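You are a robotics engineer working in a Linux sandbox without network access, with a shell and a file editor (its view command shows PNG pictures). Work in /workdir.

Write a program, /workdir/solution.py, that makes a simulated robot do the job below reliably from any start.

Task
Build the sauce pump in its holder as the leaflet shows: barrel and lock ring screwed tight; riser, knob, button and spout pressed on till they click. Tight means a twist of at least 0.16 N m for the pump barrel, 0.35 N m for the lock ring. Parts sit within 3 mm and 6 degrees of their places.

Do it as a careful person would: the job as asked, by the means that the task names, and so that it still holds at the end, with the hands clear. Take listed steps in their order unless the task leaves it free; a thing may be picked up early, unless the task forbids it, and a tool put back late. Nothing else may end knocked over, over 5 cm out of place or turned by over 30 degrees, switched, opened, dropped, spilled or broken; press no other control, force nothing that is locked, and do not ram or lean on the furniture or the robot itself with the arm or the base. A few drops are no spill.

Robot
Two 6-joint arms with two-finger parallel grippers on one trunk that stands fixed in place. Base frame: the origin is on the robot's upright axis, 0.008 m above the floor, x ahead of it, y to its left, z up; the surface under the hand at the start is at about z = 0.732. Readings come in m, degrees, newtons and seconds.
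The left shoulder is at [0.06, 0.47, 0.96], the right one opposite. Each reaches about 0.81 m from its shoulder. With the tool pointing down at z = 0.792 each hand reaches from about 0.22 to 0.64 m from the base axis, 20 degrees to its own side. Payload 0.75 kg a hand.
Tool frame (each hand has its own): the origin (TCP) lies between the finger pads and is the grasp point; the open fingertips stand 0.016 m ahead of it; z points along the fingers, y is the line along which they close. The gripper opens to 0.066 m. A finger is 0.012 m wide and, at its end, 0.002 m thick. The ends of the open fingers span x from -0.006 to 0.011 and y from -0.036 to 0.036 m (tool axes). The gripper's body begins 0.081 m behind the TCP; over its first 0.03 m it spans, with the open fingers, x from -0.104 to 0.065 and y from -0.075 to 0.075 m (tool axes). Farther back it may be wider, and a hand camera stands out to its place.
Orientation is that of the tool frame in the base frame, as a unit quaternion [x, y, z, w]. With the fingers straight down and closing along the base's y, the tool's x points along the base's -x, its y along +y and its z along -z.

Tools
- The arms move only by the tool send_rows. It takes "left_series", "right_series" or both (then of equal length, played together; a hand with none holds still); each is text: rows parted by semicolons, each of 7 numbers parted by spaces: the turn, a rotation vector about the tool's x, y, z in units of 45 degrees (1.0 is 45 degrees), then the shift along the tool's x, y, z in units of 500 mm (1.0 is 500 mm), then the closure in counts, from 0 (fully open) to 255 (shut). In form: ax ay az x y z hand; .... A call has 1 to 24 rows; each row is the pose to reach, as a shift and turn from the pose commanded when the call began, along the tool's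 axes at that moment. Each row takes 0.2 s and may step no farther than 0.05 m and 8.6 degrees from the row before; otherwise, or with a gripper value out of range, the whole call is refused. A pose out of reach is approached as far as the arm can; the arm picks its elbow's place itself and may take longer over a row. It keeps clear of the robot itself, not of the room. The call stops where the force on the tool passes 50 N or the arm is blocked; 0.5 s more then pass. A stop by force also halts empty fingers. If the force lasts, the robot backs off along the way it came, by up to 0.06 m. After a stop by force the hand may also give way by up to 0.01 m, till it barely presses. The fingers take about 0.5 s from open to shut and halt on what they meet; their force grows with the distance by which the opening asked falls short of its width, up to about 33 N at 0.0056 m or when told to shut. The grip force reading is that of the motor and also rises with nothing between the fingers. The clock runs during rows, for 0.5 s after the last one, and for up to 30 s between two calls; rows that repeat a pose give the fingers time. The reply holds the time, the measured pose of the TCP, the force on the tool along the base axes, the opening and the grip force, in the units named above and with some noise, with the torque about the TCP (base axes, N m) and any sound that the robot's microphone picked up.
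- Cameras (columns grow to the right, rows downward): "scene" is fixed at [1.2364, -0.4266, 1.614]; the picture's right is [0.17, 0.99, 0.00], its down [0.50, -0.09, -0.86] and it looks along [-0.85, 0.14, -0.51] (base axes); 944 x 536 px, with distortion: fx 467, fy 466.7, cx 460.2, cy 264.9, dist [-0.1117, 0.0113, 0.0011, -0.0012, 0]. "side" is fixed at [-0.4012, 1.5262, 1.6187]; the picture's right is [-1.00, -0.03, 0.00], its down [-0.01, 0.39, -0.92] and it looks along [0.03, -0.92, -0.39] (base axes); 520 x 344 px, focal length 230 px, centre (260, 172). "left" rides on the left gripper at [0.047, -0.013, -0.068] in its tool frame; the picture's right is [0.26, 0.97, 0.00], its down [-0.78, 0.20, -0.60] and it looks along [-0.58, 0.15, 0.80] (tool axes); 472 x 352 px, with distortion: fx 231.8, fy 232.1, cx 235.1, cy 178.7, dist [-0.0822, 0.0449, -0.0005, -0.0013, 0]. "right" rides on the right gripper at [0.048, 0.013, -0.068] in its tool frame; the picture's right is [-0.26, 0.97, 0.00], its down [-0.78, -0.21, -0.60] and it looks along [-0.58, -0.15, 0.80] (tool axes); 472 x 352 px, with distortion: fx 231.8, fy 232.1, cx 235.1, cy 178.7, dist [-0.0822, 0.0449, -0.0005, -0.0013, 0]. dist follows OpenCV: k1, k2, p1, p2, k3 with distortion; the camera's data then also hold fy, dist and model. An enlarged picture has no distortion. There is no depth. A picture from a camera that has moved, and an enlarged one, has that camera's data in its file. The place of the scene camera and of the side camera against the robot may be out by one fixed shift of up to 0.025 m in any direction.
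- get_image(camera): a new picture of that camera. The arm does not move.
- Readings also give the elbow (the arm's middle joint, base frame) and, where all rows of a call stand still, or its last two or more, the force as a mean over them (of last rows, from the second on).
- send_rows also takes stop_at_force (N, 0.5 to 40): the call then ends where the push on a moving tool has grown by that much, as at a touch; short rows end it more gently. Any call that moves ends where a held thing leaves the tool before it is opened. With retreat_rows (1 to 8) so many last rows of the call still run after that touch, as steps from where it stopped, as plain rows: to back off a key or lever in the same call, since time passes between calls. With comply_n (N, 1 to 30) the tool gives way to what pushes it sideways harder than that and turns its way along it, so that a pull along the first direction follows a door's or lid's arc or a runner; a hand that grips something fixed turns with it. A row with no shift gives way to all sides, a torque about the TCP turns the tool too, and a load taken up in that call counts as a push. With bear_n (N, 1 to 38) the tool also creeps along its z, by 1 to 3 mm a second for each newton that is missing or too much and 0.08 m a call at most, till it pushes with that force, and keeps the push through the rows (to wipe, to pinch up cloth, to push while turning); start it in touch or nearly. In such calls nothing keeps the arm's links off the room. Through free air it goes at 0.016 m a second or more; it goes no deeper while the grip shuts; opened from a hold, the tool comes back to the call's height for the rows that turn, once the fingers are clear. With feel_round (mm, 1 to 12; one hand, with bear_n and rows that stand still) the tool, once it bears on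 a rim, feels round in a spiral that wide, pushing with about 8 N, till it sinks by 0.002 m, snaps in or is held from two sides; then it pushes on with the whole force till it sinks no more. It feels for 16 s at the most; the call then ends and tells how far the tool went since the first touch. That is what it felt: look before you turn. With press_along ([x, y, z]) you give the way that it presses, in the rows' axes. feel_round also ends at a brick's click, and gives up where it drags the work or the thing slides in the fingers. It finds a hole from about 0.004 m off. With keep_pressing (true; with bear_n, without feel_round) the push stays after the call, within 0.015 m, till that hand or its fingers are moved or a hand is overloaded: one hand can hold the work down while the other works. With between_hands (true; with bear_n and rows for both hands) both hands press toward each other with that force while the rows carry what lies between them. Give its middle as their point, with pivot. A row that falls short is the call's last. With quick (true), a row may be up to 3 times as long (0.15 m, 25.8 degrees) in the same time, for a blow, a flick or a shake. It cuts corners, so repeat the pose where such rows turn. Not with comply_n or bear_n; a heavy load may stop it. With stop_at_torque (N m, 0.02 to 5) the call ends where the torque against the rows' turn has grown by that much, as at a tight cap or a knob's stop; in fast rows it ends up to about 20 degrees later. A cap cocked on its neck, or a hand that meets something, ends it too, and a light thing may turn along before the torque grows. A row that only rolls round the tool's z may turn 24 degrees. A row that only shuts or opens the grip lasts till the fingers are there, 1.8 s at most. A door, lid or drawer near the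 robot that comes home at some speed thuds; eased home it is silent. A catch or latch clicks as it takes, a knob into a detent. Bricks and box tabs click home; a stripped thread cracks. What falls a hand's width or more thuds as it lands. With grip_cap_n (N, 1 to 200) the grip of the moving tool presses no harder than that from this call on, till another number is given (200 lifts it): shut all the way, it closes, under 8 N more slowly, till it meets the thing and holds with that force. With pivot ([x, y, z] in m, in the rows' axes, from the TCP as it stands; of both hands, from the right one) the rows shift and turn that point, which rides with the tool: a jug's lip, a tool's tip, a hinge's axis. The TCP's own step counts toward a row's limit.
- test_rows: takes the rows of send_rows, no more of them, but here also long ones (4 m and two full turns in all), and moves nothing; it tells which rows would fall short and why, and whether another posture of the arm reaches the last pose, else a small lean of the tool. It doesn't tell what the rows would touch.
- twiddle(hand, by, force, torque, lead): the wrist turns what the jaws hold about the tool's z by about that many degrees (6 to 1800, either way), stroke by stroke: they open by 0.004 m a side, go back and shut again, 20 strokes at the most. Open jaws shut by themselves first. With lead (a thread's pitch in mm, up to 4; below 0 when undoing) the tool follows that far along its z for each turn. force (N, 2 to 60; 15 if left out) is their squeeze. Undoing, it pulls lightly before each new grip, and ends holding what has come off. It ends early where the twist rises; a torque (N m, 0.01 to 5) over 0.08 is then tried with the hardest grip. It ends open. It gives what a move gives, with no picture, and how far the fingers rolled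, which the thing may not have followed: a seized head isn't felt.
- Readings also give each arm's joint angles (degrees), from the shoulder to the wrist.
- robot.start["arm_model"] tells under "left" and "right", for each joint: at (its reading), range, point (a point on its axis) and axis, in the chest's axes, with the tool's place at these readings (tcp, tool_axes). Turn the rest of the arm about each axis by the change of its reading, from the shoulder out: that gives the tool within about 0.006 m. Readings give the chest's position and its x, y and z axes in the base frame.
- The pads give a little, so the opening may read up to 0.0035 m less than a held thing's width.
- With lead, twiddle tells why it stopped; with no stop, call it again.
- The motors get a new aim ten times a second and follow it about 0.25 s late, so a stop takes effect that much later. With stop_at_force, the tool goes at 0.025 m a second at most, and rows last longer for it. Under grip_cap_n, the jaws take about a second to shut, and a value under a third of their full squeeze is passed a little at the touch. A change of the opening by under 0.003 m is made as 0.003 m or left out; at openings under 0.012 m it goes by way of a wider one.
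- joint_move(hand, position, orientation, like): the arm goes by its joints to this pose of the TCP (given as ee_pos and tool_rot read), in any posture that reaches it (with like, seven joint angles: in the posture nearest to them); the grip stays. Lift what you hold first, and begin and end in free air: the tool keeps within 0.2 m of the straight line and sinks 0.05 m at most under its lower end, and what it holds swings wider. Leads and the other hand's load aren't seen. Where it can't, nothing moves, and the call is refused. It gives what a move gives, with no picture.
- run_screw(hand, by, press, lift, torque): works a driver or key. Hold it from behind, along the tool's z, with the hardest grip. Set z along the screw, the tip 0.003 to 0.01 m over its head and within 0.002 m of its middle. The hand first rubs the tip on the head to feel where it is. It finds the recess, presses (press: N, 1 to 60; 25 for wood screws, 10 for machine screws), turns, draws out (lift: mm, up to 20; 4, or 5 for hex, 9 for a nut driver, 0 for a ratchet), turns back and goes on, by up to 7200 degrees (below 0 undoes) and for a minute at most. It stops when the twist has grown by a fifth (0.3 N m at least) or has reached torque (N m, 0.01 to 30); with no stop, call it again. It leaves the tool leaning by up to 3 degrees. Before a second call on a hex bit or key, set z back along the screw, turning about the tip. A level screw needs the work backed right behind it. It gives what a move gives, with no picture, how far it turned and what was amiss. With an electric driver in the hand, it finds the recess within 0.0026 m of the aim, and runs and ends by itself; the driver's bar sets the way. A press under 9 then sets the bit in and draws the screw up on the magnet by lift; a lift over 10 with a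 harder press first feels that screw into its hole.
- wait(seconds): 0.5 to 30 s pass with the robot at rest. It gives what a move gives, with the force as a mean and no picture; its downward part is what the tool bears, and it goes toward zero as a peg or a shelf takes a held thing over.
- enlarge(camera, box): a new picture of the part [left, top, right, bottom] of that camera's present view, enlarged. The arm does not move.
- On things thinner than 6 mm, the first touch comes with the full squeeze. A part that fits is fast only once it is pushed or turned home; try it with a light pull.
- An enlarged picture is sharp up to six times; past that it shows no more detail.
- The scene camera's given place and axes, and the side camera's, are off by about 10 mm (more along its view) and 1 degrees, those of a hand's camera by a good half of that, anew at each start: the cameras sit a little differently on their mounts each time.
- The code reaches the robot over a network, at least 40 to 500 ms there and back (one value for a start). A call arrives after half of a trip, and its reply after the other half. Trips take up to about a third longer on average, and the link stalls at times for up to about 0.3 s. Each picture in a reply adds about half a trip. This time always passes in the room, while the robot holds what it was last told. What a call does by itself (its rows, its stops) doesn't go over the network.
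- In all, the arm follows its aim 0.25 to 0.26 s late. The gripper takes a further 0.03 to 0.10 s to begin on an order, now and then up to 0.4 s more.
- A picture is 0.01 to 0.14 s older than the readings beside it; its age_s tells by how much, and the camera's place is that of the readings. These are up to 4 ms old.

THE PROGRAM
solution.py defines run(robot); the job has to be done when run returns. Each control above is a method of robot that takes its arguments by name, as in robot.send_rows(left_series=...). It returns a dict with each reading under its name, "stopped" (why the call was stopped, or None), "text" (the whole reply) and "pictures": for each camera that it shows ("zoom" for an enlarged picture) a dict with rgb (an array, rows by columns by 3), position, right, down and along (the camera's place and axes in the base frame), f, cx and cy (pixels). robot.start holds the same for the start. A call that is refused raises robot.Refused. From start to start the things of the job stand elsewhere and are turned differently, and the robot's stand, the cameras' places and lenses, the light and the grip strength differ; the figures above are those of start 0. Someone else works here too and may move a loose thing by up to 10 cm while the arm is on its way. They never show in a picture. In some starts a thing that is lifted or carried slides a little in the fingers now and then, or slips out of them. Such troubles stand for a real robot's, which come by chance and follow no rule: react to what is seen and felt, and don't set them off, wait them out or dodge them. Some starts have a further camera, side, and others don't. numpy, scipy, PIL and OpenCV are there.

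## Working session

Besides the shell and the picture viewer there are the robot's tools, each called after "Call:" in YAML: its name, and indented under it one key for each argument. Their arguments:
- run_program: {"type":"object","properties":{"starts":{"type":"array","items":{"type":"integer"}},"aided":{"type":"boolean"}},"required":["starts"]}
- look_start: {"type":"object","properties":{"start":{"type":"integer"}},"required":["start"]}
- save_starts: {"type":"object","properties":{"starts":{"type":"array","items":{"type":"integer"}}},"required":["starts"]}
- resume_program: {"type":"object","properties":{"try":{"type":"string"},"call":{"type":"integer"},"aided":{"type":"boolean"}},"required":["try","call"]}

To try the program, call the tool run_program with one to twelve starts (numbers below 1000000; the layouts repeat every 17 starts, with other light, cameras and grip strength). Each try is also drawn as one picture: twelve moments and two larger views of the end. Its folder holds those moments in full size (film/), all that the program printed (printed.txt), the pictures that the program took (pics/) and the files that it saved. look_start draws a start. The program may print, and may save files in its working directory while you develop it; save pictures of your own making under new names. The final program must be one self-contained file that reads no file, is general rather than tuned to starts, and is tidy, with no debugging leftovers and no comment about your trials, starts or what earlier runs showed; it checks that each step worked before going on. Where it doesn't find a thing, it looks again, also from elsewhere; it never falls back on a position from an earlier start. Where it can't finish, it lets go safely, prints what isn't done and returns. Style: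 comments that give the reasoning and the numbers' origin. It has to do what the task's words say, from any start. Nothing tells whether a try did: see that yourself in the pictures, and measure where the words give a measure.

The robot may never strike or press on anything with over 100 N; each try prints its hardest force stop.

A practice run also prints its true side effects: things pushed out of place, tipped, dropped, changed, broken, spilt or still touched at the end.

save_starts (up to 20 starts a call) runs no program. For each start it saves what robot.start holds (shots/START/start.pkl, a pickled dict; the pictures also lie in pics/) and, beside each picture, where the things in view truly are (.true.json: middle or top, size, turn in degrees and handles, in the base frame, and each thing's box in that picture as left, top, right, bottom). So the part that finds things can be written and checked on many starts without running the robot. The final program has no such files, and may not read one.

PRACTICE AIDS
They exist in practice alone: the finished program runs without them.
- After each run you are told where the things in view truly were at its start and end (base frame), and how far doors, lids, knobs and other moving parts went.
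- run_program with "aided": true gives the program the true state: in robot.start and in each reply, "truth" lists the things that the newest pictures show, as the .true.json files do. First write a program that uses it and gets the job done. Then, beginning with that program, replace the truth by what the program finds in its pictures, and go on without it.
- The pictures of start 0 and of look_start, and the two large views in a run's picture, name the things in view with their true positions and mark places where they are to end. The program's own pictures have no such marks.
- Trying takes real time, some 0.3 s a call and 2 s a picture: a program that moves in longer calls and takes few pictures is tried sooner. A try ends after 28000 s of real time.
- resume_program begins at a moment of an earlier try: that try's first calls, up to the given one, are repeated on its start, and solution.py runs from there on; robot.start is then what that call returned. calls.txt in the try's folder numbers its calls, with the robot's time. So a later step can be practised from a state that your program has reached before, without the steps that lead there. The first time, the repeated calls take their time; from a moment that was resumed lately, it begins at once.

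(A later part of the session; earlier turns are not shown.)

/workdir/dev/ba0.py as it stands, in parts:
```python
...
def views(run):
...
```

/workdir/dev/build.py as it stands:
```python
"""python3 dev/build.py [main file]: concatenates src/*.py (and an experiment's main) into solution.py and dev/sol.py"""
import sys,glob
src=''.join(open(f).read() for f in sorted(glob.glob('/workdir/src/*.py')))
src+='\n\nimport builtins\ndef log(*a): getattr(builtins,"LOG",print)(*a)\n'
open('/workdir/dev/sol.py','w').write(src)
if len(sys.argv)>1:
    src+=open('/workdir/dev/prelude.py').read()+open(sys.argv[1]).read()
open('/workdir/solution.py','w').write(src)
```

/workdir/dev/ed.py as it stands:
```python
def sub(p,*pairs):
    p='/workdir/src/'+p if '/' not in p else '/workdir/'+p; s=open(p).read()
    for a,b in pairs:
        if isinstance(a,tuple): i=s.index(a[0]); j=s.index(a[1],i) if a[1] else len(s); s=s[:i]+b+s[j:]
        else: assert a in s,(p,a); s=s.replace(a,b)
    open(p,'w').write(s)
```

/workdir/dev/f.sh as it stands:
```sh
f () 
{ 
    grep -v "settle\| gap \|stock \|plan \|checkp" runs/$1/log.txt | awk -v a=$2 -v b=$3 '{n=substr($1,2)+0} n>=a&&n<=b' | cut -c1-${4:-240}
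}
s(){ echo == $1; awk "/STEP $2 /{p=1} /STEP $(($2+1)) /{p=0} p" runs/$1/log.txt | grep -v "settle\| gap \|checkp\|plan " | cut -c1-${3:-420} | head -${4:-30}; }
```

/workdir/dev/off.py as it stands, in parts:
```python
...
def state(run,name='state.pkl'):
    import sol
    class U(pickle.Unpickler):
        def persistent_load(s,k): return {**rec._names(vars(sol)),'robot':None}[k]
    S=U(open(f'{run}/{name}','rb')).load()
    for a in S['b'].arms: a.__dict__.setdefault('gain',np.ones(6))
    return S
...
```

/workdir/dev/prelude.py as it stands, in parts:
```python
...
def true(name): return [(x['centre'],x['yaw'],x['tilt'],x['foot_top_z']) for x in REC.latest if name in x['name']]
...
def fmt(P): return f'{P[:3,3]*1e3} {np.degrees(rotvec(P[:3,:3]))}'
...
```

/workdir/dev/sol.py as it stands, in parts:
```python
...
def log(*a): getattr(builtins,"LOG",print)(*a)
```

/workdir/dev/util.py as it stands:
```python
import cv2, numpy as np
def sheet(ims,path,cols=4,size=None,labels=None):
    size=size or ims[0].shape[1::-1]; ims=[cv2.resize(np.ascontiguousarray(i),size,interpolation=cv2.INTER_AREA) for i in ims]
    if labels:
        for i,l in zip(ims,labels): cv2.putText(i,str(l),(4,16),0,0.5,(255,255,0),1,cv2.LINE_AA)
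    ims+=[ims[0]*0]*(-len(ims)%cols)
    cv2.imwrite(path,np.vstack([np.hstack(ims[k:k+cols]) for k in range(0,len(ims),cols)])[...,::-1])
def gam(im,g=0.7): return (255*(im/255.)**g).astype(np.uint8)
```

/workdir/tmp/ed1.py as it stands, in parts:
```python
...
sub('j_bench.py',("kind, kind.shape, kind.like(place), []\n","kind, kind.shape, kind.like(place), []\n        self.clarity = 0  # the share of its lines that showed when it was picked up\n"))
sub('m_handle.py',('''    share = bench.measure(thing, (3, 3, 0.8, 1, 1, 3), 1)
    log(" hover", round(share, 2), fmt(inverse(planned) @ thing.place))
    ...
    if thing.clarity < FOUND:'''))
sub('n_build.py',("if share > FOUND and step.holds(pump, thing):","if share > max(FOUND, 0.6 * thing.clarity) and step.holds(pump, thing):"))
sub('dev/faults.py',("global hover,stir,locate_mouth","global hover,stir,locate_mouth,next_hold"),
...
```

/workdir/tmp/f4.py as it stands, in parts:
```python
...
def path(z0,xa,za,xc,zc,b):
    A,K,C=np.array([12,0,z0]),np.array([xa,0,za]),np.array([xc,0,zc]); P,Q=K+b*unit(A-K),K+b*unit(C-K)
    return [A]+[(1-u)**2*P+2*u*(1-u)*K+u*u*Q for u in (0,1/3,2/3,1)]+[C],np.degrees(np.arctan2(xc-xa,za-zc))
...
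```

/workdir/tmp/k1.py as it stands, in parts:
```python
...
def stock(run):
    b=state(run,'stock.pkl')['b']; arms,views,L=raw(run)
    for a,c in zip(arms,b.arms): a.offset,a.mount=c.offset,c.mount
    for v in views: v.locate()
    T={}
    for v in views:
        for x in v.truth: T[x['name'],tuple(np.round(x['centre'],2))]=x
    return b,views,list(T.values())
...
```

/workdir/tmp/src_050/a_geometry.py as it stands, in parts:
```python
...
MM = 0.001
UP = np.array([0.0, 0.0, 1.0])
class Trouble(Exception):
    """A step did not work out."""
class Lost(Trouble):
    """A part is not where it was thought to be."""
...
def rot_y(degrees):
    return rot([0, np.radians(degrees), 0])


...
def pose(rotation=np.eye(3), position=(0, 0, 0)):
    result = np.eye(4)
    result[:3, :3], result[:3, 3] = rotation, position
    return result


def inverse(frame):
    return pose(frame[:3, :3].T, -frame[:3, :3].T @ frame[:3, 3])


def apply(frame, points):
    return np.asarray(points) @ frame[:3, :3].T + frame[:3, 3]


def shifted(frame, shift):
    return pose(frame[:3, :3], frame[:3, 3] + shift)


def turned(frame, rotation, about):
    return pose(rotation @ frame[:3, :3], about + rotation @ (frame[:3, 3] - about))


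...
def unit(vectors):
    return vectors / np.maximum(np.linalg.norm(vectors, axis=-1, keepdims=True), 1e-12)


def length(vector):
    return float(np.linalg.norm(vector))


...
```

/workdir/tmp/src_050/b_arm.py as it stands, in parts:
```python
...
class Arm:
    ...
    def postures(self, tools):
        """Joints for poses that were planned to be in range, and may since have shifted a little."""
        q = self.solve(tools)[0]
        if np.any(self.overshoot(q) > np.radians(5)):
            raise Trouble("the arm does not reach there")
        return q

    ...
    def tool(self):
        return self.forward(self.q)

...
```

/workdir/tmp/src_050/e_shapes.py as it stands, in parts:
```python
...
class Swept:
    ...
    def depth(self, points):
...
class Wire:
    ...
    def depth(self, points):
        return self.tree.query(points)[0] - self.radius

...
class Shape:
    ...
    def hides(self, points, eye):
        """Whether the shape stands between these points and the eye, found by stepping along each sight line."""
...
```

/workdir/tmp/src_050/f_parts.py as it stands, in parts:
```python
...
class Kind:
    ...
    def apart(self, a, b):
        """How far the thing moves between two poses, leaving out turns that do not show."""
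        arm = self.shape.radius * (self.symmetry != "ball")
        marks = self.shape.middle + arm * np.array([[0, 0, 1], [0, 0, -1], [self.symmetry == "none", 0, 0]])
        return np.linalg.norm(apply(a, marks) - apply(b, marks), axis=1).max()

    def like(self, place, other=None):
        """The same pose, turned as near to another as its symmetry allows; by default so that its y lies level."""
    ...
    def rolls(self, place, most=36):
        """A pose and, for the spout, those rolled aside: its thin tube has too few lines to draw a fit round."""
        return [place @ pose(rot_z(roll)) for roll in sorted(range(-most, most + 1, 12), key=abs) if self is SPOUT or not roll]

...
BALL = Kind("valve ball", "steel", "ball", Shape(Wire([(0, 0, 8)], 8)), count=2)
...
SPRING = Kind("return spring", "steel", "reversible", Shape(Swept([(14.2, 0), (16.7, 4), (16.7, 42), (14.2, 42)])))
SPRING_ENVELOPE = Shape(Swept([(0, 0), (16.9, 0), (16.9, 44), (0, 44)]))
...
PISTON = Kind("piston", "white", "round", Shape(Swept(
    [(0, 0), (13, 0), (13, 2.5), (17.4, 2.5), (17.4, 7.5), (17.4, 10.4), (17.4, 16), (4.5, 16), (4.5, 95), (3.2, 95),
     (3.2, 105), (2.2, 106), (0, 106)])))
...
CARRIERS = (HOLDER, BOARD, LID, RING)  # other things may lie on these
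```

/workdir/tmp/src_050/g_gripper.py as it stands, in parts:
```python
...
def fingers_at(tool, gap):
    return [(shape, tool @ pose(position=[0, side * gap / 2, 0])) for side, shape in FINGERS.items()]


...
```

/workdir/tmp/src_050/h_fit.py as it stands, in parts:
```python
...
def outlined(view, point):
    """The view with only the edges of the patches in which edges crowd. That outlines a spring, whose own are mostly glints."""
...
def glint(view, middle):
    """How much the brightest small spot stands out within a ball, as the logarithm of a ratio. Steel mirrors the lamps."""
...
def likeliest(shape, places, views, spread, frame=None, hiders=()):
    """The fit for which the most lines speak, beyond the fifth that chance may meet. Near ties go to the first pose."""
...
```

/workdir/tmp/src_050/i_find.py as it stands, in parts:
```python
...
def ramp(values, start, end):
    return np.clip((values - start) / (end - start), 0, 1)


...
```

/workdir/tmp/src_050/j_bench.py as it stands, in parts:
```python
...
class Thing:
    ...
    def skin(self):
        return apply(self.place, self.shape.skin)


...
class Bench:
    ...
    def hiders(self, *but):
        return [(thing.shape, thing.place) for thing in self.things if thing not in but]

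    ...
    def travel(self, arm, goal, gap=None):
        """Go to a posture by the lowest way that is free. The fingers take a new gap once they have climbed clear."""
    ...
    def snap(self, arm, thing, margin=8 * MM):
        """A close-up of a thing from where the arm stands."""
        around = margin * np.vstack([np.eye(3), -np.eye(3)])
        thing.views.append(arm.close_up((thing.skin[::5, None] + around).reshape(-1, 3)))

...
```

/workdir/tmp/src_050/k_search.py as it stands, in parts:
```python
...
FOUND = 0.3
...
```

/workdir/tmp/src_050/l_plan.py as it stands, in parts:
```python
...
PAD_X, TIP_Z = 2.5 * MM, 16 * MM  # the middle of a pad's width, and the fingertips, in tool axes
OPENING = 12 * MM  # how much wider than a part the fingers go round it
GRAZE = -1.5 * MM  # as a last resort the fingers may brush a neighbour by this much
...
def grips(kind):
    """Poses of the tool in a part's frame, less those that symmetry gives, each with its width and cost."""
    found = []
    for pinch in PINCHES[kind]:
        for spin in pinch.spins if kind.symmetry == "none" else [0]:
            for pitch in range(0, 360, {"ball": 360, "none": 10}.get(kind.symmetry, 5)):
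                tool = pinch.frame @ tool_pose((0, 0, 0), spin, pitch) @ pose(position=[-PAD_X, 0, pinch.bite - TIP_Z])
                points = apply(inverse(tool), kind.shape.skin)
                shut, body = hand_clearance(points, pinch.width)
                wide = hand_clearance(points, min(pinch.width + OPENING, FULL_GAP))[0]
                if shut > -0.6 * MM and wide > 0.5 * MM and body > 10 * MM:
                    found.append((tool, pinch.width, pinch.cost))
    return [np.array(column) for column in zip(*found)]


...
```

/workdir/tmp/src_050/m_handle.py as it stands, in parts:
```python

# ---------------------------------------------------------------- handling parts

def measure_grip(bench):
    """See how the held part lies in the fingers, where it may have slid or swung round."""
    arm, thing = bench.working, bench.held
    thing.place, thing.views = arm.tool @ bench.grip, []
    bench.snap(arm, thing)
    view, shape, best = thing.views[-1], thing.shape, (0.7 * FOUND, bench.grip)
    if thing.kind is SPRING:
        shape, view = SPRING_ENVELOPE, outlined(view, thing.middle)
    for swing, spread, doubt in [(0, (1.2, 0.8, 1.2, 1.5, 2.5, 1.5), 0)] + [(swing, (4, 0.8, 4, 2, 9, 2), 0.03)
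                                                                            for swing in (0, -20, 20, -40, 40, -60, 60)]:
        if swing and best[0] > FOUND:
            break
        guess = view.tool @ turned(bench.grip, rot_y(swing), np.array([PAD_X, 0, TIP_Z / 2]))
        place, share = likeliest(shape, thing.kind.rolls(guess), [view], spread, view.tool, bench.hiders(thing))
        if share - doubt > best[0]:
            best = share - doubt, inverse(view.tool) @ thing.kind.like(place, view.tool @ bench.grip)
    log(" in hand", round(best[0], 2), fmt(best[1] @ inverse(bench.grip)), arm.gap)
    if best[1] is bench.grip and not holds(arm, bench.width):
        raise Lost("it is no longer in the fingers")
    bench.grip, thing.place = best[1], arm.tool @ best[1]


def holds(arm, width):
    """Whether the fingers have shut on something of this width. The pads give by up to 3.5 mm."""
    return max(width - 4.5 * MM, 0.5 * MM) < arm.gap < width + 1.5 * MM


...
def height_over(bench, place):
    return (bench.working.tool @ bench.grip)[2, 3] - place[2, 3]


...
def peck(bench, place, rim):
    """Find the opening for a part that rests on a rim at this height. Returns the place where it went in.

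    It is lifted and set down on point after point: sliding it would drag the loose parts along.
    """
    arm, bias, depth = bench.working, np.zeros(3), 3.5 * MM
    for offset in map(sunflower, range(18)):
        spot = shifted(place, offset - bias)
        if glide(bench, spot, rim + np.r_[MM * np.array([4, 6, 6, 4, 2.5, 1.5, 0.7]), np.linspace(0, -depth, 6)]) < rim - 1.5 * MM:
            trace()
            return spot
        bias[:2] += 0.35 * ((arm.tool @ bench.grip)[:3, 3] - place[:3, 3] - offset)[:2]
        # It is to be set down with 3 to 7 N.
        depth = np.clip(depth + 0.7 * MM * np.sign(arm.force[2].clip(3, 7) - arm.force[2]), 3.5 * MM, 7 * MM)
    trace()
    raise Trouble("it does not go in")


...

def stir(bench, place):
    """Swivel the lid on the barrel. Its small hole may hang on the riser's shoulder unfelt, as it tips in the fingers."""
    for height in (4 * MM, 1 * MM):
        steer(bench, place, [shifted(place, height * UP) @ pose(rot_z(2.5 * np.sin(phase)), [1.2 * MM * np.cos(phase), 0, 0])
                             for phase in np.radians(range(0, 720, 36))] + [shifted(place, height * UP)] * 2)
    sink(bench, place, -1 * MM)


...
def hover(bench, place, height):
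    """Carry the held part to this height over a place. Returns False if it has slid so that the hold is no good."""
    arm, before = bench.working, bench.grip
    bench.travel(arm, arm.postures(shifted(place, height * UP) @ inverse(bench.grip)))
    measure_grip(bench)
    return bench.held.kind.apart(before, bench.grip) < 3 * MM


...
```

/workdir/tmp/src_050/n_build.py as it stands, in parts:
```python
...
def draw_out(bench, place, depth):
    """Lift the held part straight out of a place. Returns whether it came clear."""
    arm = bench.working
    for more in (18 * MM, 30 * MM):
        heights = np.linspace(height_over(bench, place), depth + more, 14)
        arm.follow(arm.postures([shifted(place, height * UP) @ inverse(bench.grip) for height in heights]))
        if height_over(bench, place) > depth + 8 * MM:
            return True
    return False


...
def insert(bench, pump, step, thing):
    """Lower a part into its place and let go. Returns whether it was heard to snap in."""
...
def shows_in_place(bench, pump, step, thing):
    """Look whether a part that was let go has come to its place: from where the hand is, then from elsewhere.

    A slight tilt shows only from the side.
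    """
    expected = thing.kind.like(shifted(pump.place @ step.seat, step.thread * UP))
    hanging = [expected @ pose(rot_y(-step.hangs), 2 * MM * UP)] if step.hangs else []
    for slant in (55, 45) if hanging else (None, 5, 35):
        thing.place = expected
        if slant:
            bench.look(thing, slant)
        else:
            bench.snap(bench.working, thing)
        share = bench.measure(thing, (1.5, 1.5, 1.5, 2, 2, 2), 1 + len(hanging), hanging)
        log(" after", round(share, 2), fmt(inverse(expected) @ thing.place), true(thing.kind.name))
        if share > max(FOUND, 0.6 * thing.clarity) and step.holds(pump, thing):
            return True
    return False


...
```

```bash
cd /workdir && . dev/f.sh; f 050_start71 799 850 200; f 050_start74 763 800 200;  f 050_start75 859 890 200
```

```text
[799]  after 0.78 [0.16 0.15 1.2 ] [-0.06 -0.12 -0.  ] [([0.466, 0.217, 0.932], -130.0, 0, [0.925, 0.94])]
[799] STEP 14 spout
[799] hold left lean 27 [0.66 0.18 0.77] pick [21. 67. 39. 20. 53.  2.]
[801]  hover 0.51 [-0.17 -0.45 -0.13] [-0.12 -0.34  0.59]
[805]  in hand 0.5 [-0.28  0.24  0.85] [ 0.35 -0.17  0.43] 0.0257
[805] hold left lean 28 [0.39 0.39 0.76] put [  5.  35. 105.  16.  65.  26.]
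[807]  in hand 0.47 [ 0.01  0.01 -0.09] [-0.3   0.25 -0.21] 0.0257
[817]  path (0.7 0.7 21.8 F2) (-0.6 -0.4 18.7 F2) (-0.7 -0.1 15.8 F2) (0.0 -0.5 12.8 F2) (-0.3 -0.3 9.5 F3) (-0.7 -0.2 6.7 F2) (0.1 -0.2 3.3 F1) (-0.7 -0.2 1.1 F5) (-0.1 -0.3 1.1 F8) (-0.1 -0.3 1.1 F8
[820] hold left lean 42 [0.37 0.38 0.77] pick [ 39.  25. 141. -93.  39.   7.]
[824]  hover 0.19 [ 0.02 -3.46  2.47] [ 1.67 -1.85  8.72]
[824] TROUBLE it is no longer there [([0.376, 0.364, 0.75], -74.0, 90, [0.73, 0.769])] 
[830] examined spout [0.38 0.36 0.75] 0.47 -0.3 0.47
[830] found [0.38 0.36 0.75] [([0.376, 0.364, 0.75], -74.0, 90, [0.73, 0.769])]
[830] hold left lean 23 [0.38 0.38 0.76] pick [ 29.  21. 133. -52.  27. -91.]
[832]  hover 0.51 [-0.07  0.16  1.31] [-0.12 -0.01  0.5 ]
[838]  in hand 0.45 [-0.39  0.43  0.26] [ 0.3  -0.02  0.01] 0.0257
[838] hold left lean 52 [0.37 0.39 0.76] put [  -5.   44.  101.   31.   80. -158.]
[840]  in hand 0.5 [ 0.39 -0.18 -0.47] [-0.65 -0.56 -0.07] 0.0257
[847]  path (-1.6 0.1 21.7 F3) (-1.7 -0.0 14.7 F2) (-0.4 0.3 7.6 F2) (-0.8 0.6 1.5 F2) (-0.4 1.1 0.4 F12) (0.1 1.2 -0.1 F13) (0.1 0.9 -0.1 F11)
[850] hold left lean 0 [0.37 0.38 0.77] pick [ 16.  20. 128.  -0.  32. -59.]
[763]  after 0.8 [-0.28 -0.79  0.82] [ 0.05  0.05 -0.  ] [([0.485, -0.016, 0.932], -139.0, 0, [0.924, 0.939])]
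[763] STEP 14 spout
[763] hold right lean 28 [ 0.61 -0.15  0.76] pick [ 24.  60.  52.  26.  50. -11.]
[765]  hover 0.58 [ 0.18 -0.45  0.35] [-0.7   0.28 -0.13]
[770]  in hand 0.6 [-0.05  0.15 -0.12] [ 0.37 -0.19  0.41] 0.026
[770] hold right lean 21 [ 0.36 -0.24  0.79] put [ 48.  27. 111. -28.  49. 101.]
[773]  in hand 0.59 [0.14 0.43 0.53] [ 2.08  0.67 -0.86] 0.026
[782]  path (-0.5 -0.1 20.3 F1) (-0.0 1.8 15.8 F2) (-0.1 -0.1 10.8 F2) (0.6 1.0 6.7 F1) (1.0 1.4 2.7 F3) (0.4 0.7 0.8 F9) (0.9 0.7 -0.4 F9) (2.4 2.1 -1.0 F10) (2.0 1.8 -1.2 F7)
[785] hold right lean 40 [ 0.37 -0.24  0.76] pick [19. 41. 99. 37. 67. 29.]
[788]  hover 0.15 [ 9.83  1.75 -9.45] [-0.26 -5.39 24.09]
[788] TROUBLE it is no longer there [([0.37, -0.202, 0.749], 36.0, 90, [0.73, 0.768])] 
[794] examined spout [ 0.37 -0.2   0.75] 0.49 -0.2 0.49
[794] found [ 0.37 -0.2   0.75] [([0.37, -0.202, 0.749], 36.0, 90, [0.73, 0.768])]
[794] hold right lean 40 [ 0.35 -0.22  0.76] pick [ 22.  36. 112.  53.  53.  34.]
[797]  hover 0.56 [ 0.54 -0.28 -0.19] [ 0.47 -0.05  0.36]
[859]  after 0.8 [ 0.23  0.29 -0.1 ] [-0.62 -0.4  -0.  ] [([0.493, 0.068, 0.927], 118.0, 0, [0.919, 0.934])]
[859] STEP 14 spout
[859] hold right lean 11 [ 0.26 -0.28  0.76] pick [ 38.  20. 133.  14.  35. 129.]
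[861]  hover 0.53 [ 1.64 -0.5  -1.34] [-0.1  -0.43  1.22]
[865]  in hand 0.59 [-0.17  0.53  0.12] [-0.8  -0.49  0.91] 0.0262
[865] hold right lean 52 [ 0.4  -0.24  0.76] put [  12.   41.  112.   72.   56. -141.]
[868]  in hand 0.47 [-0.04 -0.04 -0.01] [-0.04  0.34  0.06] 0.0262
[875]  path (-0.4 -0.2 18.7 F2) (-2.0 -0.8 13.4 F2) (-1.9 -0.4 7.5 F3) (-1.3 -0.3 1.9 F3) (-0.8 0.2 -0.0 F10) (-0.2 0.6 -0.1 F13) (-0.1 0.6 -0.3 F11)
[878] hold right lean 23 [ 0.4  -0.22  0.76] pick [ 47.  39.  95. -24.  59. -72.]
[881]  hover 0.21 [ 6.17 -4.12  6.58] [-0.7   0.14 12.06]
[881] TROUBLE it is no longer there [([0.373, -0.224, 0.744], -164.0, 90, [0.725, 0.763])] 
[887] examined spout [ 0.37 -0.22  0.74] 0.5 -0.2 0.5
[887] found [ 0.37 -0.22  0.74] [([0.373, -0.224, 0.744], -164.0, 90, [0.725, 0.763])]
[887] hold right lean 40 [ 0.39 -0.21  0.75] pick [ 51.  50.  82. -30.  79. -43.]
[889]  hover 0.59 [1.32 0.26 0.3 ] [0.03 0.13 0.23]
```

```bash
cd /workdir && sed -n 132,222p src/l_plan.py
```

```text
def free_stops(bench, thing):
    """Stops on free spots of the table, well within reach and away from the holder."""
    cell, stops = 5 * MM, []
    spots = np.stack(np.meshgrid(np.arange(0.18, 0.72, cell), np.arange(-0.52, 0.52, cell)), -1)
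    room = cKDTree(np.vstack([bench.obstacles(thing)[:, :2], *bench.shunned])).query(spots)[0]
    # The pump's lid will overhang the holder, and bar the way to what lies behind it.
    beside = spots - next(other for other in bench.things if other.kind is HOLDER).middle[:2]
    room = np.min([room, bench.margin(spots) - 0.01, np.hypot(beside[..., 0].clip(max=0), beside[..., 1]) - 0.11], axis=0)
    # One spot in each strip of the table, so that each arm has some, and some serve both.
    strips = np.digitize(spots[..., 1], [-0.22, -0.1, 0, 0.1, 0.22])
    handy = np.all(np.abs(spots - [0.445, 0]) < [0.175, 0.42], axis=-1)
    for rest in thing.kind.rests:
        plain = thing.kind.symmetry != "none" and abs(rest[2, 2]) > 0.99
        leanings, turns = thing.kind.leanings(rest), [pose(rot_z(yaw)) for yaw in range(0, 360, 45)]
        if plain:
            leanings, turns = [turn @ leaning for leaning in leanings[:1] for turn in turns], turns[:1]
        opening = 2 * OPENING if plain and thing.kind in (BARREL, RISER) else OPENING  # so as not to catch the collar
        for turn in turns:
            footprint = cv2.convexHull((apply(turn @ rest, thing.shape.points)[:, :2] / cell + 20.5).astype(np.int32))
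            spare = cv2.erode(room, cv2.fillConvexPoly(np.zeros((41, 41), np.uint8), footprint, 1))
            merit = np.where(handy & (spare > 15 * MM), np.minimum(spare, 0.06) - np.abs(spots - [0.38, 0]) @ [0.1, 0.05], -1)
            for strip in np.unique(strips[merit > -1]):
                k = np.unravel_index(np.where(strips == strip, merit, -1).argmax(), merit.shape)
                # What lies on its side may roll.
                cost = STOPOVER + 2 * ramp(spare[k], 0.06, 0) + 1.5 * (rest[2, 2] < 0.99)
                spot = shifted(turn, [*spots[k], bench.table])
                settled = Stop(spot @ rest, cost, opening=opening)
                stops += [settled] + [Stop(spot @ leaning, cost + 1, rest=settled) for leaning in leanings]
    return stops


def cheapest_chain(bench, thing, goal, stopovers, aside):
    """An A* search from the part as it is to the goal; with aside, by way of a stopover. Returns cost and first hold.

    Nodes are stops, and pairs of an arm and a grip. Holds are tested for crowding only once they are the cheapest.
    """
    kind, points = thing.kind, bench.obstacles(thing)
    tools, widths, costs = grips(kind)
    queue, order, links, done = [], itertools.count(), {}, set()
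    for stop in [goal, *stopovers]:
        for hold in holds_at(bench, kind, stop, tools, widths, bench.arms):
            links.setdefault(stop, []).append(hold)
            for early in (False,) if stop is goal else (False, True):
                links.setdefault((hold.arm, hold.grip, early), []).append(hold)
    last_leg = min([hold.cost for hold in links.get(goal, ())], default=0)

    @cache
    def near(x, y):
        return points[np.linalg.norm(points[:, :2] - [x, y], axis=1) < 0.18 + 2 * (points[:, 2] - bench.table)]

    def offer(cost, node, first, untested):
        if node not in done and cost < np.inf:
            heappush(queue, (cost + last_leg * (node is not goal), next(order), cost, node, first, untested))

    if bench.held:
        for stop in stopovers if aside else [goal, *stopovers]:
            for hold in puts(bench, stop):
                offer(hold.cost, stop.rest, hold, hold)
    else:
        for hold in picks(bench, thing):
            offer(hold.cost + costs[hold.grip], (hold.arm, hold.grip, aside), hold, hold)
    while queue:
        cost, node, first, untested = heappop(queue)[2:]
        if node in done:
            continue
        if untested:
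            offer(cost + crowding(near(*untested.tool[:2, 3].round(1)), untested), node, first, None)
        elif node is goal:
            return cost, first
        else:
            done.add(node)
            for hold in links.get(node, ()):
                if node is hold.stop:
                    offer(cost + hold.cost - node.cost + costs[hold.grip], (hold.arm, hold.grip, False), first, hold)
                else:
                    offer(cost + hold.cost, hold.stop.rest, first, hold)
    return np.inf, None


def next_hold(bench, thing, goal, aside):
    """Where to take a part next, or to put it if it is held, on its way to the goal."""
    cost, first = cheapest_chain(bench, thing, goal, [], aside)
    if cost > STOPOVER + 1.5:
        last_resort = [Stop(bench.origin, 5 * STOPOVER, opening=OPENING / 2)] if bench.held else []
        cost, first = cheapest_chain(bench, thing, goal, free_stops(bench, thing) + last_resort, aside)
    log("plan", thing.kind.name, round(cost, 1))
    if first is None:
        raise Barred(f"the hands find no way to bring the {thing.kind.name} there")
    return first
```

```bash
cd /workdir && python3 - <<'E'
import sys; sys.path.insert(0,'dev')
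from ed import sub
sub('m_handle.py',(('def measure_grip(bench):','def holds(arm, width):'),'''def fit_in_hand(bench, grips, spread):
    """The likeliest grip near these in the held part's newest picture, and the share of the part's lines that are met."""
    thing, view = bench.held, bench.held.views[-1]
    shape, view = (SPRING_ENVELOPE, outlined(view, thing.middle)) if thing.kind is SPRING else (thing.shape, view)
    places = [place for grip in grips for place in thing.kind.rolls(view.tool @ grip, 36 if len(grips) == 1 else 0)]
    place, share = likeliest(shape, places, [view], spread, view.tool, bench.hiders(thing))
    return share, inverse(view.tool) @ thing.kind.like(place, view.tool @ bench.grip)


def slips(bench):
    """The grips that the held part may have swung and slid to without leaving the pads."""
    down = unit(-bench.working.tool[2, :3] * [1, 0, 1])
    pads = np.array([[PAD_X, bench.working.gap / 2, z] for z in np.linspace(-TIP_Z, TIP_Z, 5)])
    grips = [turned(shifted(bench.grip, slide * MM * down), rot_y(swing), pads[3])
             for slide in (0, 12, 24, -12) for swing in sorted(range(-60, 61, 15), key=abs)]
    return [grip for grip in grips if bench.held.shape.depth(apply(inverse(grip), pads)).min() < 6 * MM] or grips[:1]


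def measure_grip(bench):
    """See how the held part lies in the fingers, where it may have slid or swung round."""
    def close_look(grip):
        thing.place, thing.views = arm.tool @ grip, []
        bench.snap(arm, thing)
        near, wider = (fit_in_hand(bench, [grip], spread) for spread in ((1.2, 0.8, 1.2, 1.5, 2.5, 1.5), PLAY))
        return wider if wider[0] > near[0] + 0.03 else near

    arm, thing = bench.working, bench.held
    if arm.gap < SHUT:
        raise Lost("it is no longer in the fingers")
    share, grip = close_look(bench.grip)
    # Some of a long part's lines are met however it lies, so only a match as good as at the pick proves its pose.
    if share < max(FOUND, 0.9 * thing.clarity * (thing.kind is not SPRING)):
        bench.snap(arm, thing, 30 * MM)
        other = fit_in_hand(bench, slips(bench), PLAY)[1]
        log(" wide", round(share, 2), round(thing.kind.apart(other, grip) / MM, 1))
        if thing.kind.apart(other, grip) > 3 * MM:
            its_share, other = close_look(other)
            share, grip = (its_share, other) if its_share > share + 0.03 else (share, grip)
    log(" in hand", round(share, 2), fmt(grip @ inverse(bench.grip)), arm.gap, true(thing.kind.name), apply(arm.tool @ grip, thing.shape.middle).round(3).tolist())
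    if share > 0.7 * FOUND:
        bench.grip = grip
    elif not holds(arm, bench.width):
        raise Lost("it is no longer in the fingers")
    thing.place = arm.tool @ bench.grip


def has_shifted(bench):
    """Measure the grip again, and tell whether it has changed by more than the measurement's scatter."""
    before = bench.grip
    measure_grip(bench)
    return bench.held.kind.apart(before, bench.grip) > 3 * MM


def check_grip(bench):
    """Look whether a rim has pushed the held part round. The old grip is kept, so that the hand backs straight out."""
    before = bench.grip
    changed, bench.grip = has_shifted(bench), before
    if changed:
        raise Trouble("it has shifted in the fingers")


'''),
('''# ---------------------------------------------------------------- handling parts

''','''# ---------------------------------------------------------------- handling parts

SHUT = 0.5 * MM  # what the gap reads at the most with nothing between the pads
PLAY = (4, 0.8, 4, 2, 9, 2)  # a held part gives way along the pads, and turns about the line between them


'''),
("max(width - 4.5 * MM, 0.5 * MM)","max(width - 4.5 * MM, SHUT)"),
('''    arm, before = bench.working, bench.grip
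    bench.travel(arm, arm.postures(shifted(place, height * UP) @ inverse(bench.grip)))
    measure_grip(bench)
    return bench.held.kind.apart(before, bench.grip) < 3 * MM
''','''    arm = bench.working
    bench.travel(arm, arm.postures(shifted(place, height * UP) @ inverse(bench.grip)))
    return not has_shifted(bench)
'''),
('''    for offset in map(sunflower, range(18)):
        spot =''','''    for count, offset in enumerate(map(sunflower, range(18))):
        if count % 5 == 3:
            check_grip(bench)
        spot ='''))
sub('n_build.py',('''            stir(bench, place)
''','''            stir(bench, place)
        elif height_over(bench, place) > max(2 * MM, step.rubbing) and not arm.snaps:
            check_grip(bench)
'''),
('''    A slight tilt shows only from the side.
''','''    A slight tilt shows only from the side. So does the piston, whose head looks like the barrel's bore from above.
'''),
("for slant in (55, 45) if hanging else","for slant in (55, 45) if hanging or step.kind is PISTON else"))
sub('l_plan.py',('''                    found.append((tool, pinch.width, pinch.cost))
''','''                    # What hangs behind the fingers cannot be measured well.
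                    hidden = np.any([shape.hides(apply(inverse(place), points), apply(inverse(place), EYE))
                                     for shape, place in fingers_at(np.eye(4), pinch.width)], axis=0).mean()
                    found.append((tool, pinch.width, pinch.cost + 2 * ramp(hidden, 0.42, 0.5)))
'''),('''OPENING = 12''','''EYE = np.array([47, 13, -68]) * MM  # a hand's camera, likewise
OPENING = 12'''))
E
cat src/i_find.py | sed -n 1,195p
```

```text
# ---------------------------------------------------------------- finding things

def ramp(values, start, end):
    return np.clip((values - start) / (end - start), 0, 1)


def tint(colours, name, neutral):
    """How much a colour is of that name (0 to 1).

    Colours are logarithms of the ratio to the bare table's, so that grey things show the cast given as neutral.
    """
    light, cast = colours.mean(-1), colours[..., ::2] - colours[..., 1:2]
    if neutral is None:
        return np.ones_like(light)
    red, blue = np.moveaxis(cast - neutral, -1, 0)
    plain = ramp(np.hypot(red, blue) - length(neutral), 0.3, 0.1)
    grey = ramp((cast @ neutral + 0.001) / (neutral @ neutral + 0.002), 0.1, 0.6)
    return {"green": lambda: ramp(red + blue, -0.2, -0.45) * ramp(red, -0.02, -0.15),
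            "yellow": lambda: ramp(cast[..., 1], 0, -0.15) * ramp(blue, -0.2, -0.35) * ramp(np.abs(red - 0.1), 0.35, 0.2),
            "red": lambda: ramp(red, 0.35, 0.55),
            "blue": lambda: ramp(blue - red, 0.2, 0.4),
            "black": lambda: ramp(light, -0.15, -0.45) * plain,
            "white": lambda: ramp(light, -0.1, 0.2) * grey * plain,
            "steel": lambda: (0.25 + 0.75 * grey) * plain}[name]()


def seen_from_above(kind, rest, ceiling):
    """What shows from above: points and directions of the level lines, points of the faces and points just beside."""
    shape, back, chance = kind.shape, inverse(rest), np.random.default_rng(0)
    eyes = apply(back, [rot_z(way) @ rot_y(slant) @ UP for way, slant in ((0, 0), (40, 50), (130, 65), (220, 80), (310, 35))])
    # Glints on a steel tube run like its outlines as seen from the side.
    shiny = kind.colour == "steel" and abs(rest[2, 2]) < 0.5
    points, tangents = (np.vstack(column) for column in
                        zip(*[shape.lines(eye, shape.radius / 40) for eye in eyes[:5 if shiny else 1]]))
    shown = ~shape.hides(points, eyes[0])
    points, tangents = apply(rest, points[shown]), tangents[shown] @ rest[:3, :3].T
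    level = np.abs(tangents[:, 2]) < (0.1 if shiny else 0.9)
    keep = chance.permutation(np.nonzero(level & (points[:, 2] > -2 * MM) & (points[:, 2] < ceiling))[0])[:150]
    corners = apply(rest, shape.points)
    columns = np.repeat(chance.uniform(corners.min(0) - 14 * MM, corners.max(0) + 14 * MM, (1500, 1, 3)), 58, axis=1)
    columns[..., 2] = np.linspace(ceiling, 1 * MM, 58)
    depths = shape.depth(apply(back, columns))
    faces = columns[np.arange(len(columns)), (depths < 0).argmax(1)][depths.min(1) < 0]
    # The holder is known by its black wall, not by its plate.
    faces = faces[faces[:, 2] > 10 * MM] if shape is HOLDER.shape else faces
    beside = columns[np.arange(len(columns)), depths.argmin(1)][np.abs(depths.min(1) - 10 * MM) < 4 * MM]
    return points[keep], np.arctan2(tangents[keep, 1], tangents[keep, 0]), faces[:48], beside[:48]


class Chart:
    """The table seen from above, merged from many views.

    Each view is laid on a stack of level planes. A thing's level edges fall together only on the plane at their own
    height, where they add up, while shadows, glints and edges at other heights blur away.
    """
    CELL, LAYER, LAYERS = 1.5 * MM, 4 * MM, 15
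    CEILING = (LAYERS - 1) * LAYER

    def __init__(self, views, table, low, high):
        self.views, self.table, self.low, self.high = views, table, np.array(low), high
        size = 8 * np.ceil((np.array(high) - low) / self.CELL / 8).astype(int)
        self.edges = np.zeros((self.LAYERS, *size, 2), np.float32)
        self.colours = np.zeros((self.LAYERS, *size, 3), np.float32)
        self.seen = np.zeros((self.LAYERS, *size), np.float32)
        coarse = self.low + (np.stack(np.indices(size // 8), -1) * 8 + 3.5) * self.CELL
        for view in views:
            self.add(view, coarse)
        self.edges /= self.seen[..., None] + 0.3
        self.colours /= self.seen[..., None] + 1e-6
        self.colours = self.colours.astype(np.float16)
        self.sharp = self.edges.view(np.complex64)[..., 0]
        self.soft = np.empty_like(self.sharp)
        for layer, soft in zip(self.edges, self.soft):
            soft[:] = cv2.GaussianBlur(layer, (0, 0), 2.2).view(np.complex64)[..., 0]
            layer[:] = cv2.GaussianBlur(layer, (0, 0), 0.6)
        self.open = (self.seen[2] > 0.1).astype(np.float32)
        del self.seen

    def add(self, view, coarse):
        clear = view.clear().astype(np.float32)
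        picture = np.dstack([view.rgb.astype(np.float32), clear])
        for layer in range(self.LAYERS):
            grid = np.dstack([coarse, np.full(coarse.shape[:2], self.table + layer * self.LAYER)])
            pixels, away = view.project(grid), np.linalg.norm(grid - view.eye, axis=-1)
            # Steep, near views show a thing most as it looks from above.
            weight = np.clip(((view.eye[2] - grid[..., 2]) / away - 0.6) / 0.3, 0, 1) * np.minimum(0.3 / away, 1) ** 2
            rows, columns = np.nonzero(weight * view.contains(pixels, -10))
            if not len(rows):
                continue
            part = np.s_[rows.min():rows.max() + 1, columns.min():columns.max() + 1]
            cells = layer, *[slice(8 * span.start, 8 * span.stop) for span in part]
            pixels, weight = (cv2.resize(a[part].astype(np.float32), None, fx=8, fy=8) for a in (pixels, weight))
            flat = sample(picture, pixels)
            weight *= cv2.erode(flat[..., 3], np.ones((5, 5)), borderValue=0)
            if layer == 0:
                bare = np.median(flat[::4, ::4, :3][weight[::4, ::4] > 0], axis=0) if weight[::4, ::4].any() else None
            if bare is None:
                return
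            field = edge_field(flat[..., :3])
            self.edges[cells] += field * (weight / (np.hypot(field[..., 0], field[..., 1]) + 0.35))[..., None]
            self.colours[cells] += np.log((flat[..., :3] + 8) / (bare + 8)) * weight[..., None]
            self.seen[cells] += weight

    def best_views(self, point, count=4):
        """The views that show a point nearest and steepest, the best one last."""
        showing = [view for view in self.views if view.contains(view.project(point), 15) and not any(
            shape.hides(apply(inverse(place), [point]), apply(inverse(place), view.eye)) for shape, place in view.hiders)]
        return sorted(showing, key=lambda view: (view.eye[2] - point[2]) / length(view.eye - point) ** 2)[-count:]

    def cells(self, points):
        """Steps through the flattened stack that make up these offsets."""
        rows, columns = self.open.shape
        steps = np.round(points / [self.CELL, self.CELL, self.LAYER]).astype(int)
        return (steps[..., 2] * rows + steps[..., 0]) * columns + steps[..., 1]

    def erase(self, kind, place):
        """Take a known thing out, so that it passes for nothing else. What may lie on it still shows."""
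        corners = (apply(place, kind.shape.points)[:, :2] - self.low) / self.CELL
        mask = cv2.fillConvexPoly(np.zeros(self.open.shape, np.uint8),
                                  cv2.convexHull(corners[:, ::-1].round().astype(np.int32)), 1)
        rows, columns = np.nonzero(cv2.dilate(mask, cv2.getStructuringElement(cv2.MORPH_ELLIPSE, (7, 7))))
        carries = kind in CARRIERS
        self.open[rows, columns] = np.minimum(self.open[rows, columns], 0.6 * carries)
        if carries:
            lines = apply(place, kind.shape.lines(apply(inverse(place), place[:3, 3] + UP), self.CELL)[0])
            # On a plane above or below it, an edge is smeared by about a third of the difference in height.
            tree = cKDTree((lines - np.r_[self.low, self.table]) * [1, 1, 0.15])
            for layer in range(self.LAYERS):
                spots = np.c_[rows * self.CELL, columns * self.CELL, np.full(len(rows), 0.15 * layer * self.LAYER)]
                near = tree.query(spots, distance_upper_bound=5 * MM)[0]
                self.sharp[layer, rows, columns] *= near > 3 * MM
                self.soft[layer, rows, columns] *= near > 4.5 * MM

    def cast_of(self, kind, place):
        """The cast that a white or steel thing shows."""
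        rest = shifted(place, -np.r_[place[:2, 3], self.table])
        faces = seen_from_above(kind, rest, self.CEILING)[2] + np.r_[place[:2, 3] - self.low, 0]
        colour = np.median(self.colours.reshape(-1, 3).take(self.cells(faces), axis=0, mode="clip"), axis=0)
        return (colour[::2] - colour[1]).astype(np.float32)

    def match(self, edges, tints, pattern, spots, yaw, share=1):
        """How well a pattern, turned by yaw, fits at each of these spots (offsets from the chart's corner)."""
        points, angles, faces, beside = (column[:int(share * len(column)) + 1] for column in pattern)
        lines, inner, outer = (field.take(self.cells(spots)[:, None] + self.cells(marks @ rot_z(yaw).T), mode="clip")
                               for field, marks in ((edges, points), (tints, faces), (tints, beside)))
        lines = (lines @ np.exp(2j * (angles + np.radians(yaw))).astype(np.complex64)).real / max(len(angles), 1)
        return (lines + 0.1) * (inner.mean(1) - 0.6 * outer.mean(1)).clip(0)

    def guesses(self, kind, rests, allowed, neutral, most=12):
        """The best poses for a kind, with their scores. allowed(points) tells where its middle may be."""
        tints = np.array([np.minimum(tint(layer.astype(np.float32), kind.colour, neutral), self.open)
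                          for layer in self.colours], np.float32)
        grid = np.argwhere(self.open[::4, ::4]) * 4 * self.CELL
        grid = np.c_[grid, np.zeros(len(grid))]
        corner = np.r_[self.low, self.table]
        grid = grid[allowed(corner + grid)]
        near = (np.argwhere(np.ones((7, 7, 3))) - [3, 3, 0]) * [self.CELL, self.CELL, self.LAYER]
        found = []
        for rest in rests if len(grid) else ():
            pattern = seen_from_above(kind, rest, self.CEILING)
            step = min(12, np.degrees(9 * MM / kind.shape.radius))
            yaws = kind.headings(rest, step)
            scores = np.array([self.match(self.soft, tints, pattern, grid, yaw, 0.33) for yaw in yaws])
            for _ in range(4 * most):
                i, j = np.unravel_index(scores.argmax(), scores.shape)
                if scores[i, j] <= 0:
                    break
                scores[np.ix_(np.abs(wrap(yaws - yaws[i])) < 2.5 * step,
                              np.abs(grid - grid[j]).max(1) < 0.4 * kind.shape.radius + 4 * MM)] = 0
                fine = yaws[i] + step * np.array([-0.5, -0.25, 0, 0.25, 0.5] if len(yaws) > 1 else [0])
                close = np.array([self.match(self.sharp, tints, pattern, grid[j] + near, yaw) for yaw in fine])
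                # Most things lie on the table itself rather than on the board or on the holder's plate.
                close *= 1 - 15 * near[:, 2]
                a, b = np.unravel_index(close.argmax(), close.shape)
                found.append((close[a, b], pose(rot_z(fine[a]), corner + grid[j] + near[b]) @ rest))
        best = []
        for score, place in sorted(found, key=lambda entry: -entry[0]):
            if all(kind.apart(place, other) > 0.3 * kind.shape.radius + 4 * MM for _, other in best):
                best.append((score, place))
        return best[:most]

    def sparkles(self, neutral, allowed, most=8):
        """Guesses for a ball on the open table. Its outline hardly shows, but it is a small spot of high contrast."""
        colours = self.colours[2].astype(np.float32)
        contrast = np.linalg.norm(colours - cv2.GaussianBlur(colours, (0, 0), 2.5), axis=-1)
        radii = np.hypot(*np.mgrid[-12:13, -12:13]) * self.CELL
        disc, around = (mask / mask.sum() for mask in (radii <= 8 * MM, np.abs(radii - 15 * MM) <= 3 * MM))
        scores = (cv2.filter2D(contrast, -1, disc - 2 * around) * (self.open == 1)
                  * cv2.filter2D(tint(colours, "steel", neutral), -1, disc))
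        cells = np.argwhere((scores == cv2.dilate(scores, np.ones((11, 11)))) & (scores > 0))
        spots = np.c_[self.low + cells * self.CELL, np.full(len(cells), self.table)]
        found = [(2 * scores[tuple(cell)], pose(position=spot)) for cell, spot in zip(cells, spots) if allowed(spot[None])]
        return sorted(found, key=lambda entry: -entry[0])[:most]
```

```bash
cd /workdir && export OMP_NUM_THREADS=1 && python3 dev/build.py >/dev/null; cat > tmp/b1.py <<'E'
import sys; sys.path.insert(0,'dev')
from off import *
def glints_on(carrier, most=4):
    low, high = carrier.shape.points.min(0), carrier.shape.points.max(0) + 9 * MM * UP
    columns = np.stack(np.meshgrid(*[np.arange(a, b, 4 * MM) for a, b in zip(low[:2], high)], np.arange(high[2], 8 * MM, -MM)), -1)
    columns = columns.reshape(-1, *columns.shape[2:])
    touching = carrier.shape.depth(columns) < 8 * MM
    middles = apply(carrier.place, columns[np.arange(len(columns)), touching.argmax(1)][touching.any(1)])
    scores = np.array([min(glint(view, middle) for view in carrier.views[-2:]) for middle in middles])
    found = []
    for _ in range(most):
        found.append((scores.max(), middles[scores.argmax()]))
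        scores[np.linalg.norm(middles - found[-1][1], axis=1) < 14 * MM] = 0
    return found
for f in sorted(glob.glob('runs/04[456]_*/stock.pkl')+glob.glob('runs/050_*/stock.pkl'))[::-1]:
    run=os.path.dirname(f); S=state(run,'stock.pkl'); b=S['b']
    balls=[t.middle for t in b.things if t.kind is BALL]+([np.array([.519,-.123,b.table+.013])] if '76' in run else [])
    for c in b.things:
        if c.kind in CARRIERS and c.views:
            on=[m for m in balls if cKDTree(c.skin[:,:2]).query(m[:2])[0]<.008]
            if on:
                t=time.time(); g=glints_on(c,6)
                print(run,c.kind.name,len(on),[(round(s,2),round(min(length(m-o) for o in on)*1e3)) for s,m in g],round(time.time()-t,1))
E
python3 tmp/b1.py | sed 's/np.float64//g'
```

```text
runs/050_start94 drying board 1 [((0.31), 9), ((0.18), 8), ((0.09), 144), ((0.08), 136), ((0.08), 81), ((0.08), 123)] 0.6
runs/050_start90 holder 1 [((0.56), 10), ((0.31), 10), ((0.28), 20), ((0.25), 10), ((0.25), 62), ((0.18), 91)] 0.6
runs/050_start90 drying board 1 [((0.46), 3), ((0.17), 58), ((0.14), 56), ((0.11), 20), ((0.11), 119), ((0.11), 51)] 0.6
runs/050_start78 drying board 1 [((0.49), 1), ((0.09), 109), ((0.09), 117), ((0.09), 99), ((0.09), 125), ((0.09), 124)] 0.6
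runs/050_start76 holder 1 [((0.69), 13), ((0.33), 7), ((0.2), 161), ((0.17), 158), ((0.14), 64), ((0.1), 33)] 0.6
runs/050_start76 portion ring 1 [((0.87), 4), ((0.49), 11), ((0.05), 14), ((0.05), 15), ((0.0), 15), ((0.0), 15)] 0.0
runs/046_start77 drying board 1 [((0.49), 7), ((0.2), 9), ((0.11), 150), ((0.09), 130), ((0.08), 133), ((0.08), 75)] 0.6
runs/046_start65 drying board 1 [((0.84), 1), ((0.14), 178), ((0.12), 90), ((0.11), 37), ((0.1), 77), ((0.09), 169)] 0.6
runs/046_start61 drying board 1 [((1.14), 7), ((0.47), 9), ((0.14), 127), ((0.13), 108), ((0.12), 103), ((0.12), 109)] 0.6
runs/045_start73 holder 1 [((0.63), 11), ((0.41), 7), ((0.24), 17), ((0.21), 135), ((0.17), 89), ((0.16), 136)] 0.6
runs/045_start73 drying board 1 [((0.61), 6), ((0.21), 9), ((0.18), 65), ((0.15), 57), ((0.13), 65), ((0.13), 44)] 0.6
runs/045_start60 drying board 1 [((0.68), 2), ((0.08), 13), ((0.08), 98), ((0.07), 111), ((0.05), 132), ((0.05), 146)] 0.6
runs/045_start59 holder 1 [((0.57), 12), ((0.55), 5), ((0.18), 160), ((0.15), 157), ((0.11), 41), ((0.08), 56)] 0.6
runs/045_start59 portion ring 1 [((0.74), 6), ((0.65), 10), ((0.07), 13), ((0.0), 17), ((0.0), 17), ((0.0), 17)] 0.0
runs/044_start44 drying board 1 [((0.81), 5), ((0.46), 11), ((0.12), 95), ((0.1), 88), ((0.09), 132), ((0.09), 114)] 0.6
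runs/044_start43 drying board 1 [((0.64), 1), ((0.08), 16), ((0.06), 110), ((0.06), 101), ((0.05), 82), ((0.05), 128)] 0.6
runs/044_start42 holder 1 [((0.54), 11), ((0.48), 5), ((0.18), 159), ((0.12), 108), ((0.1), 158), ((0.1), 40)] 0.6
runs/044_start42 portion ring 1 [((0.73), 4), ((0.23), 13), ((0.18), 12), ((0.0), 18), ((0.0), 18), ((0.0), 18)] 0.0
```

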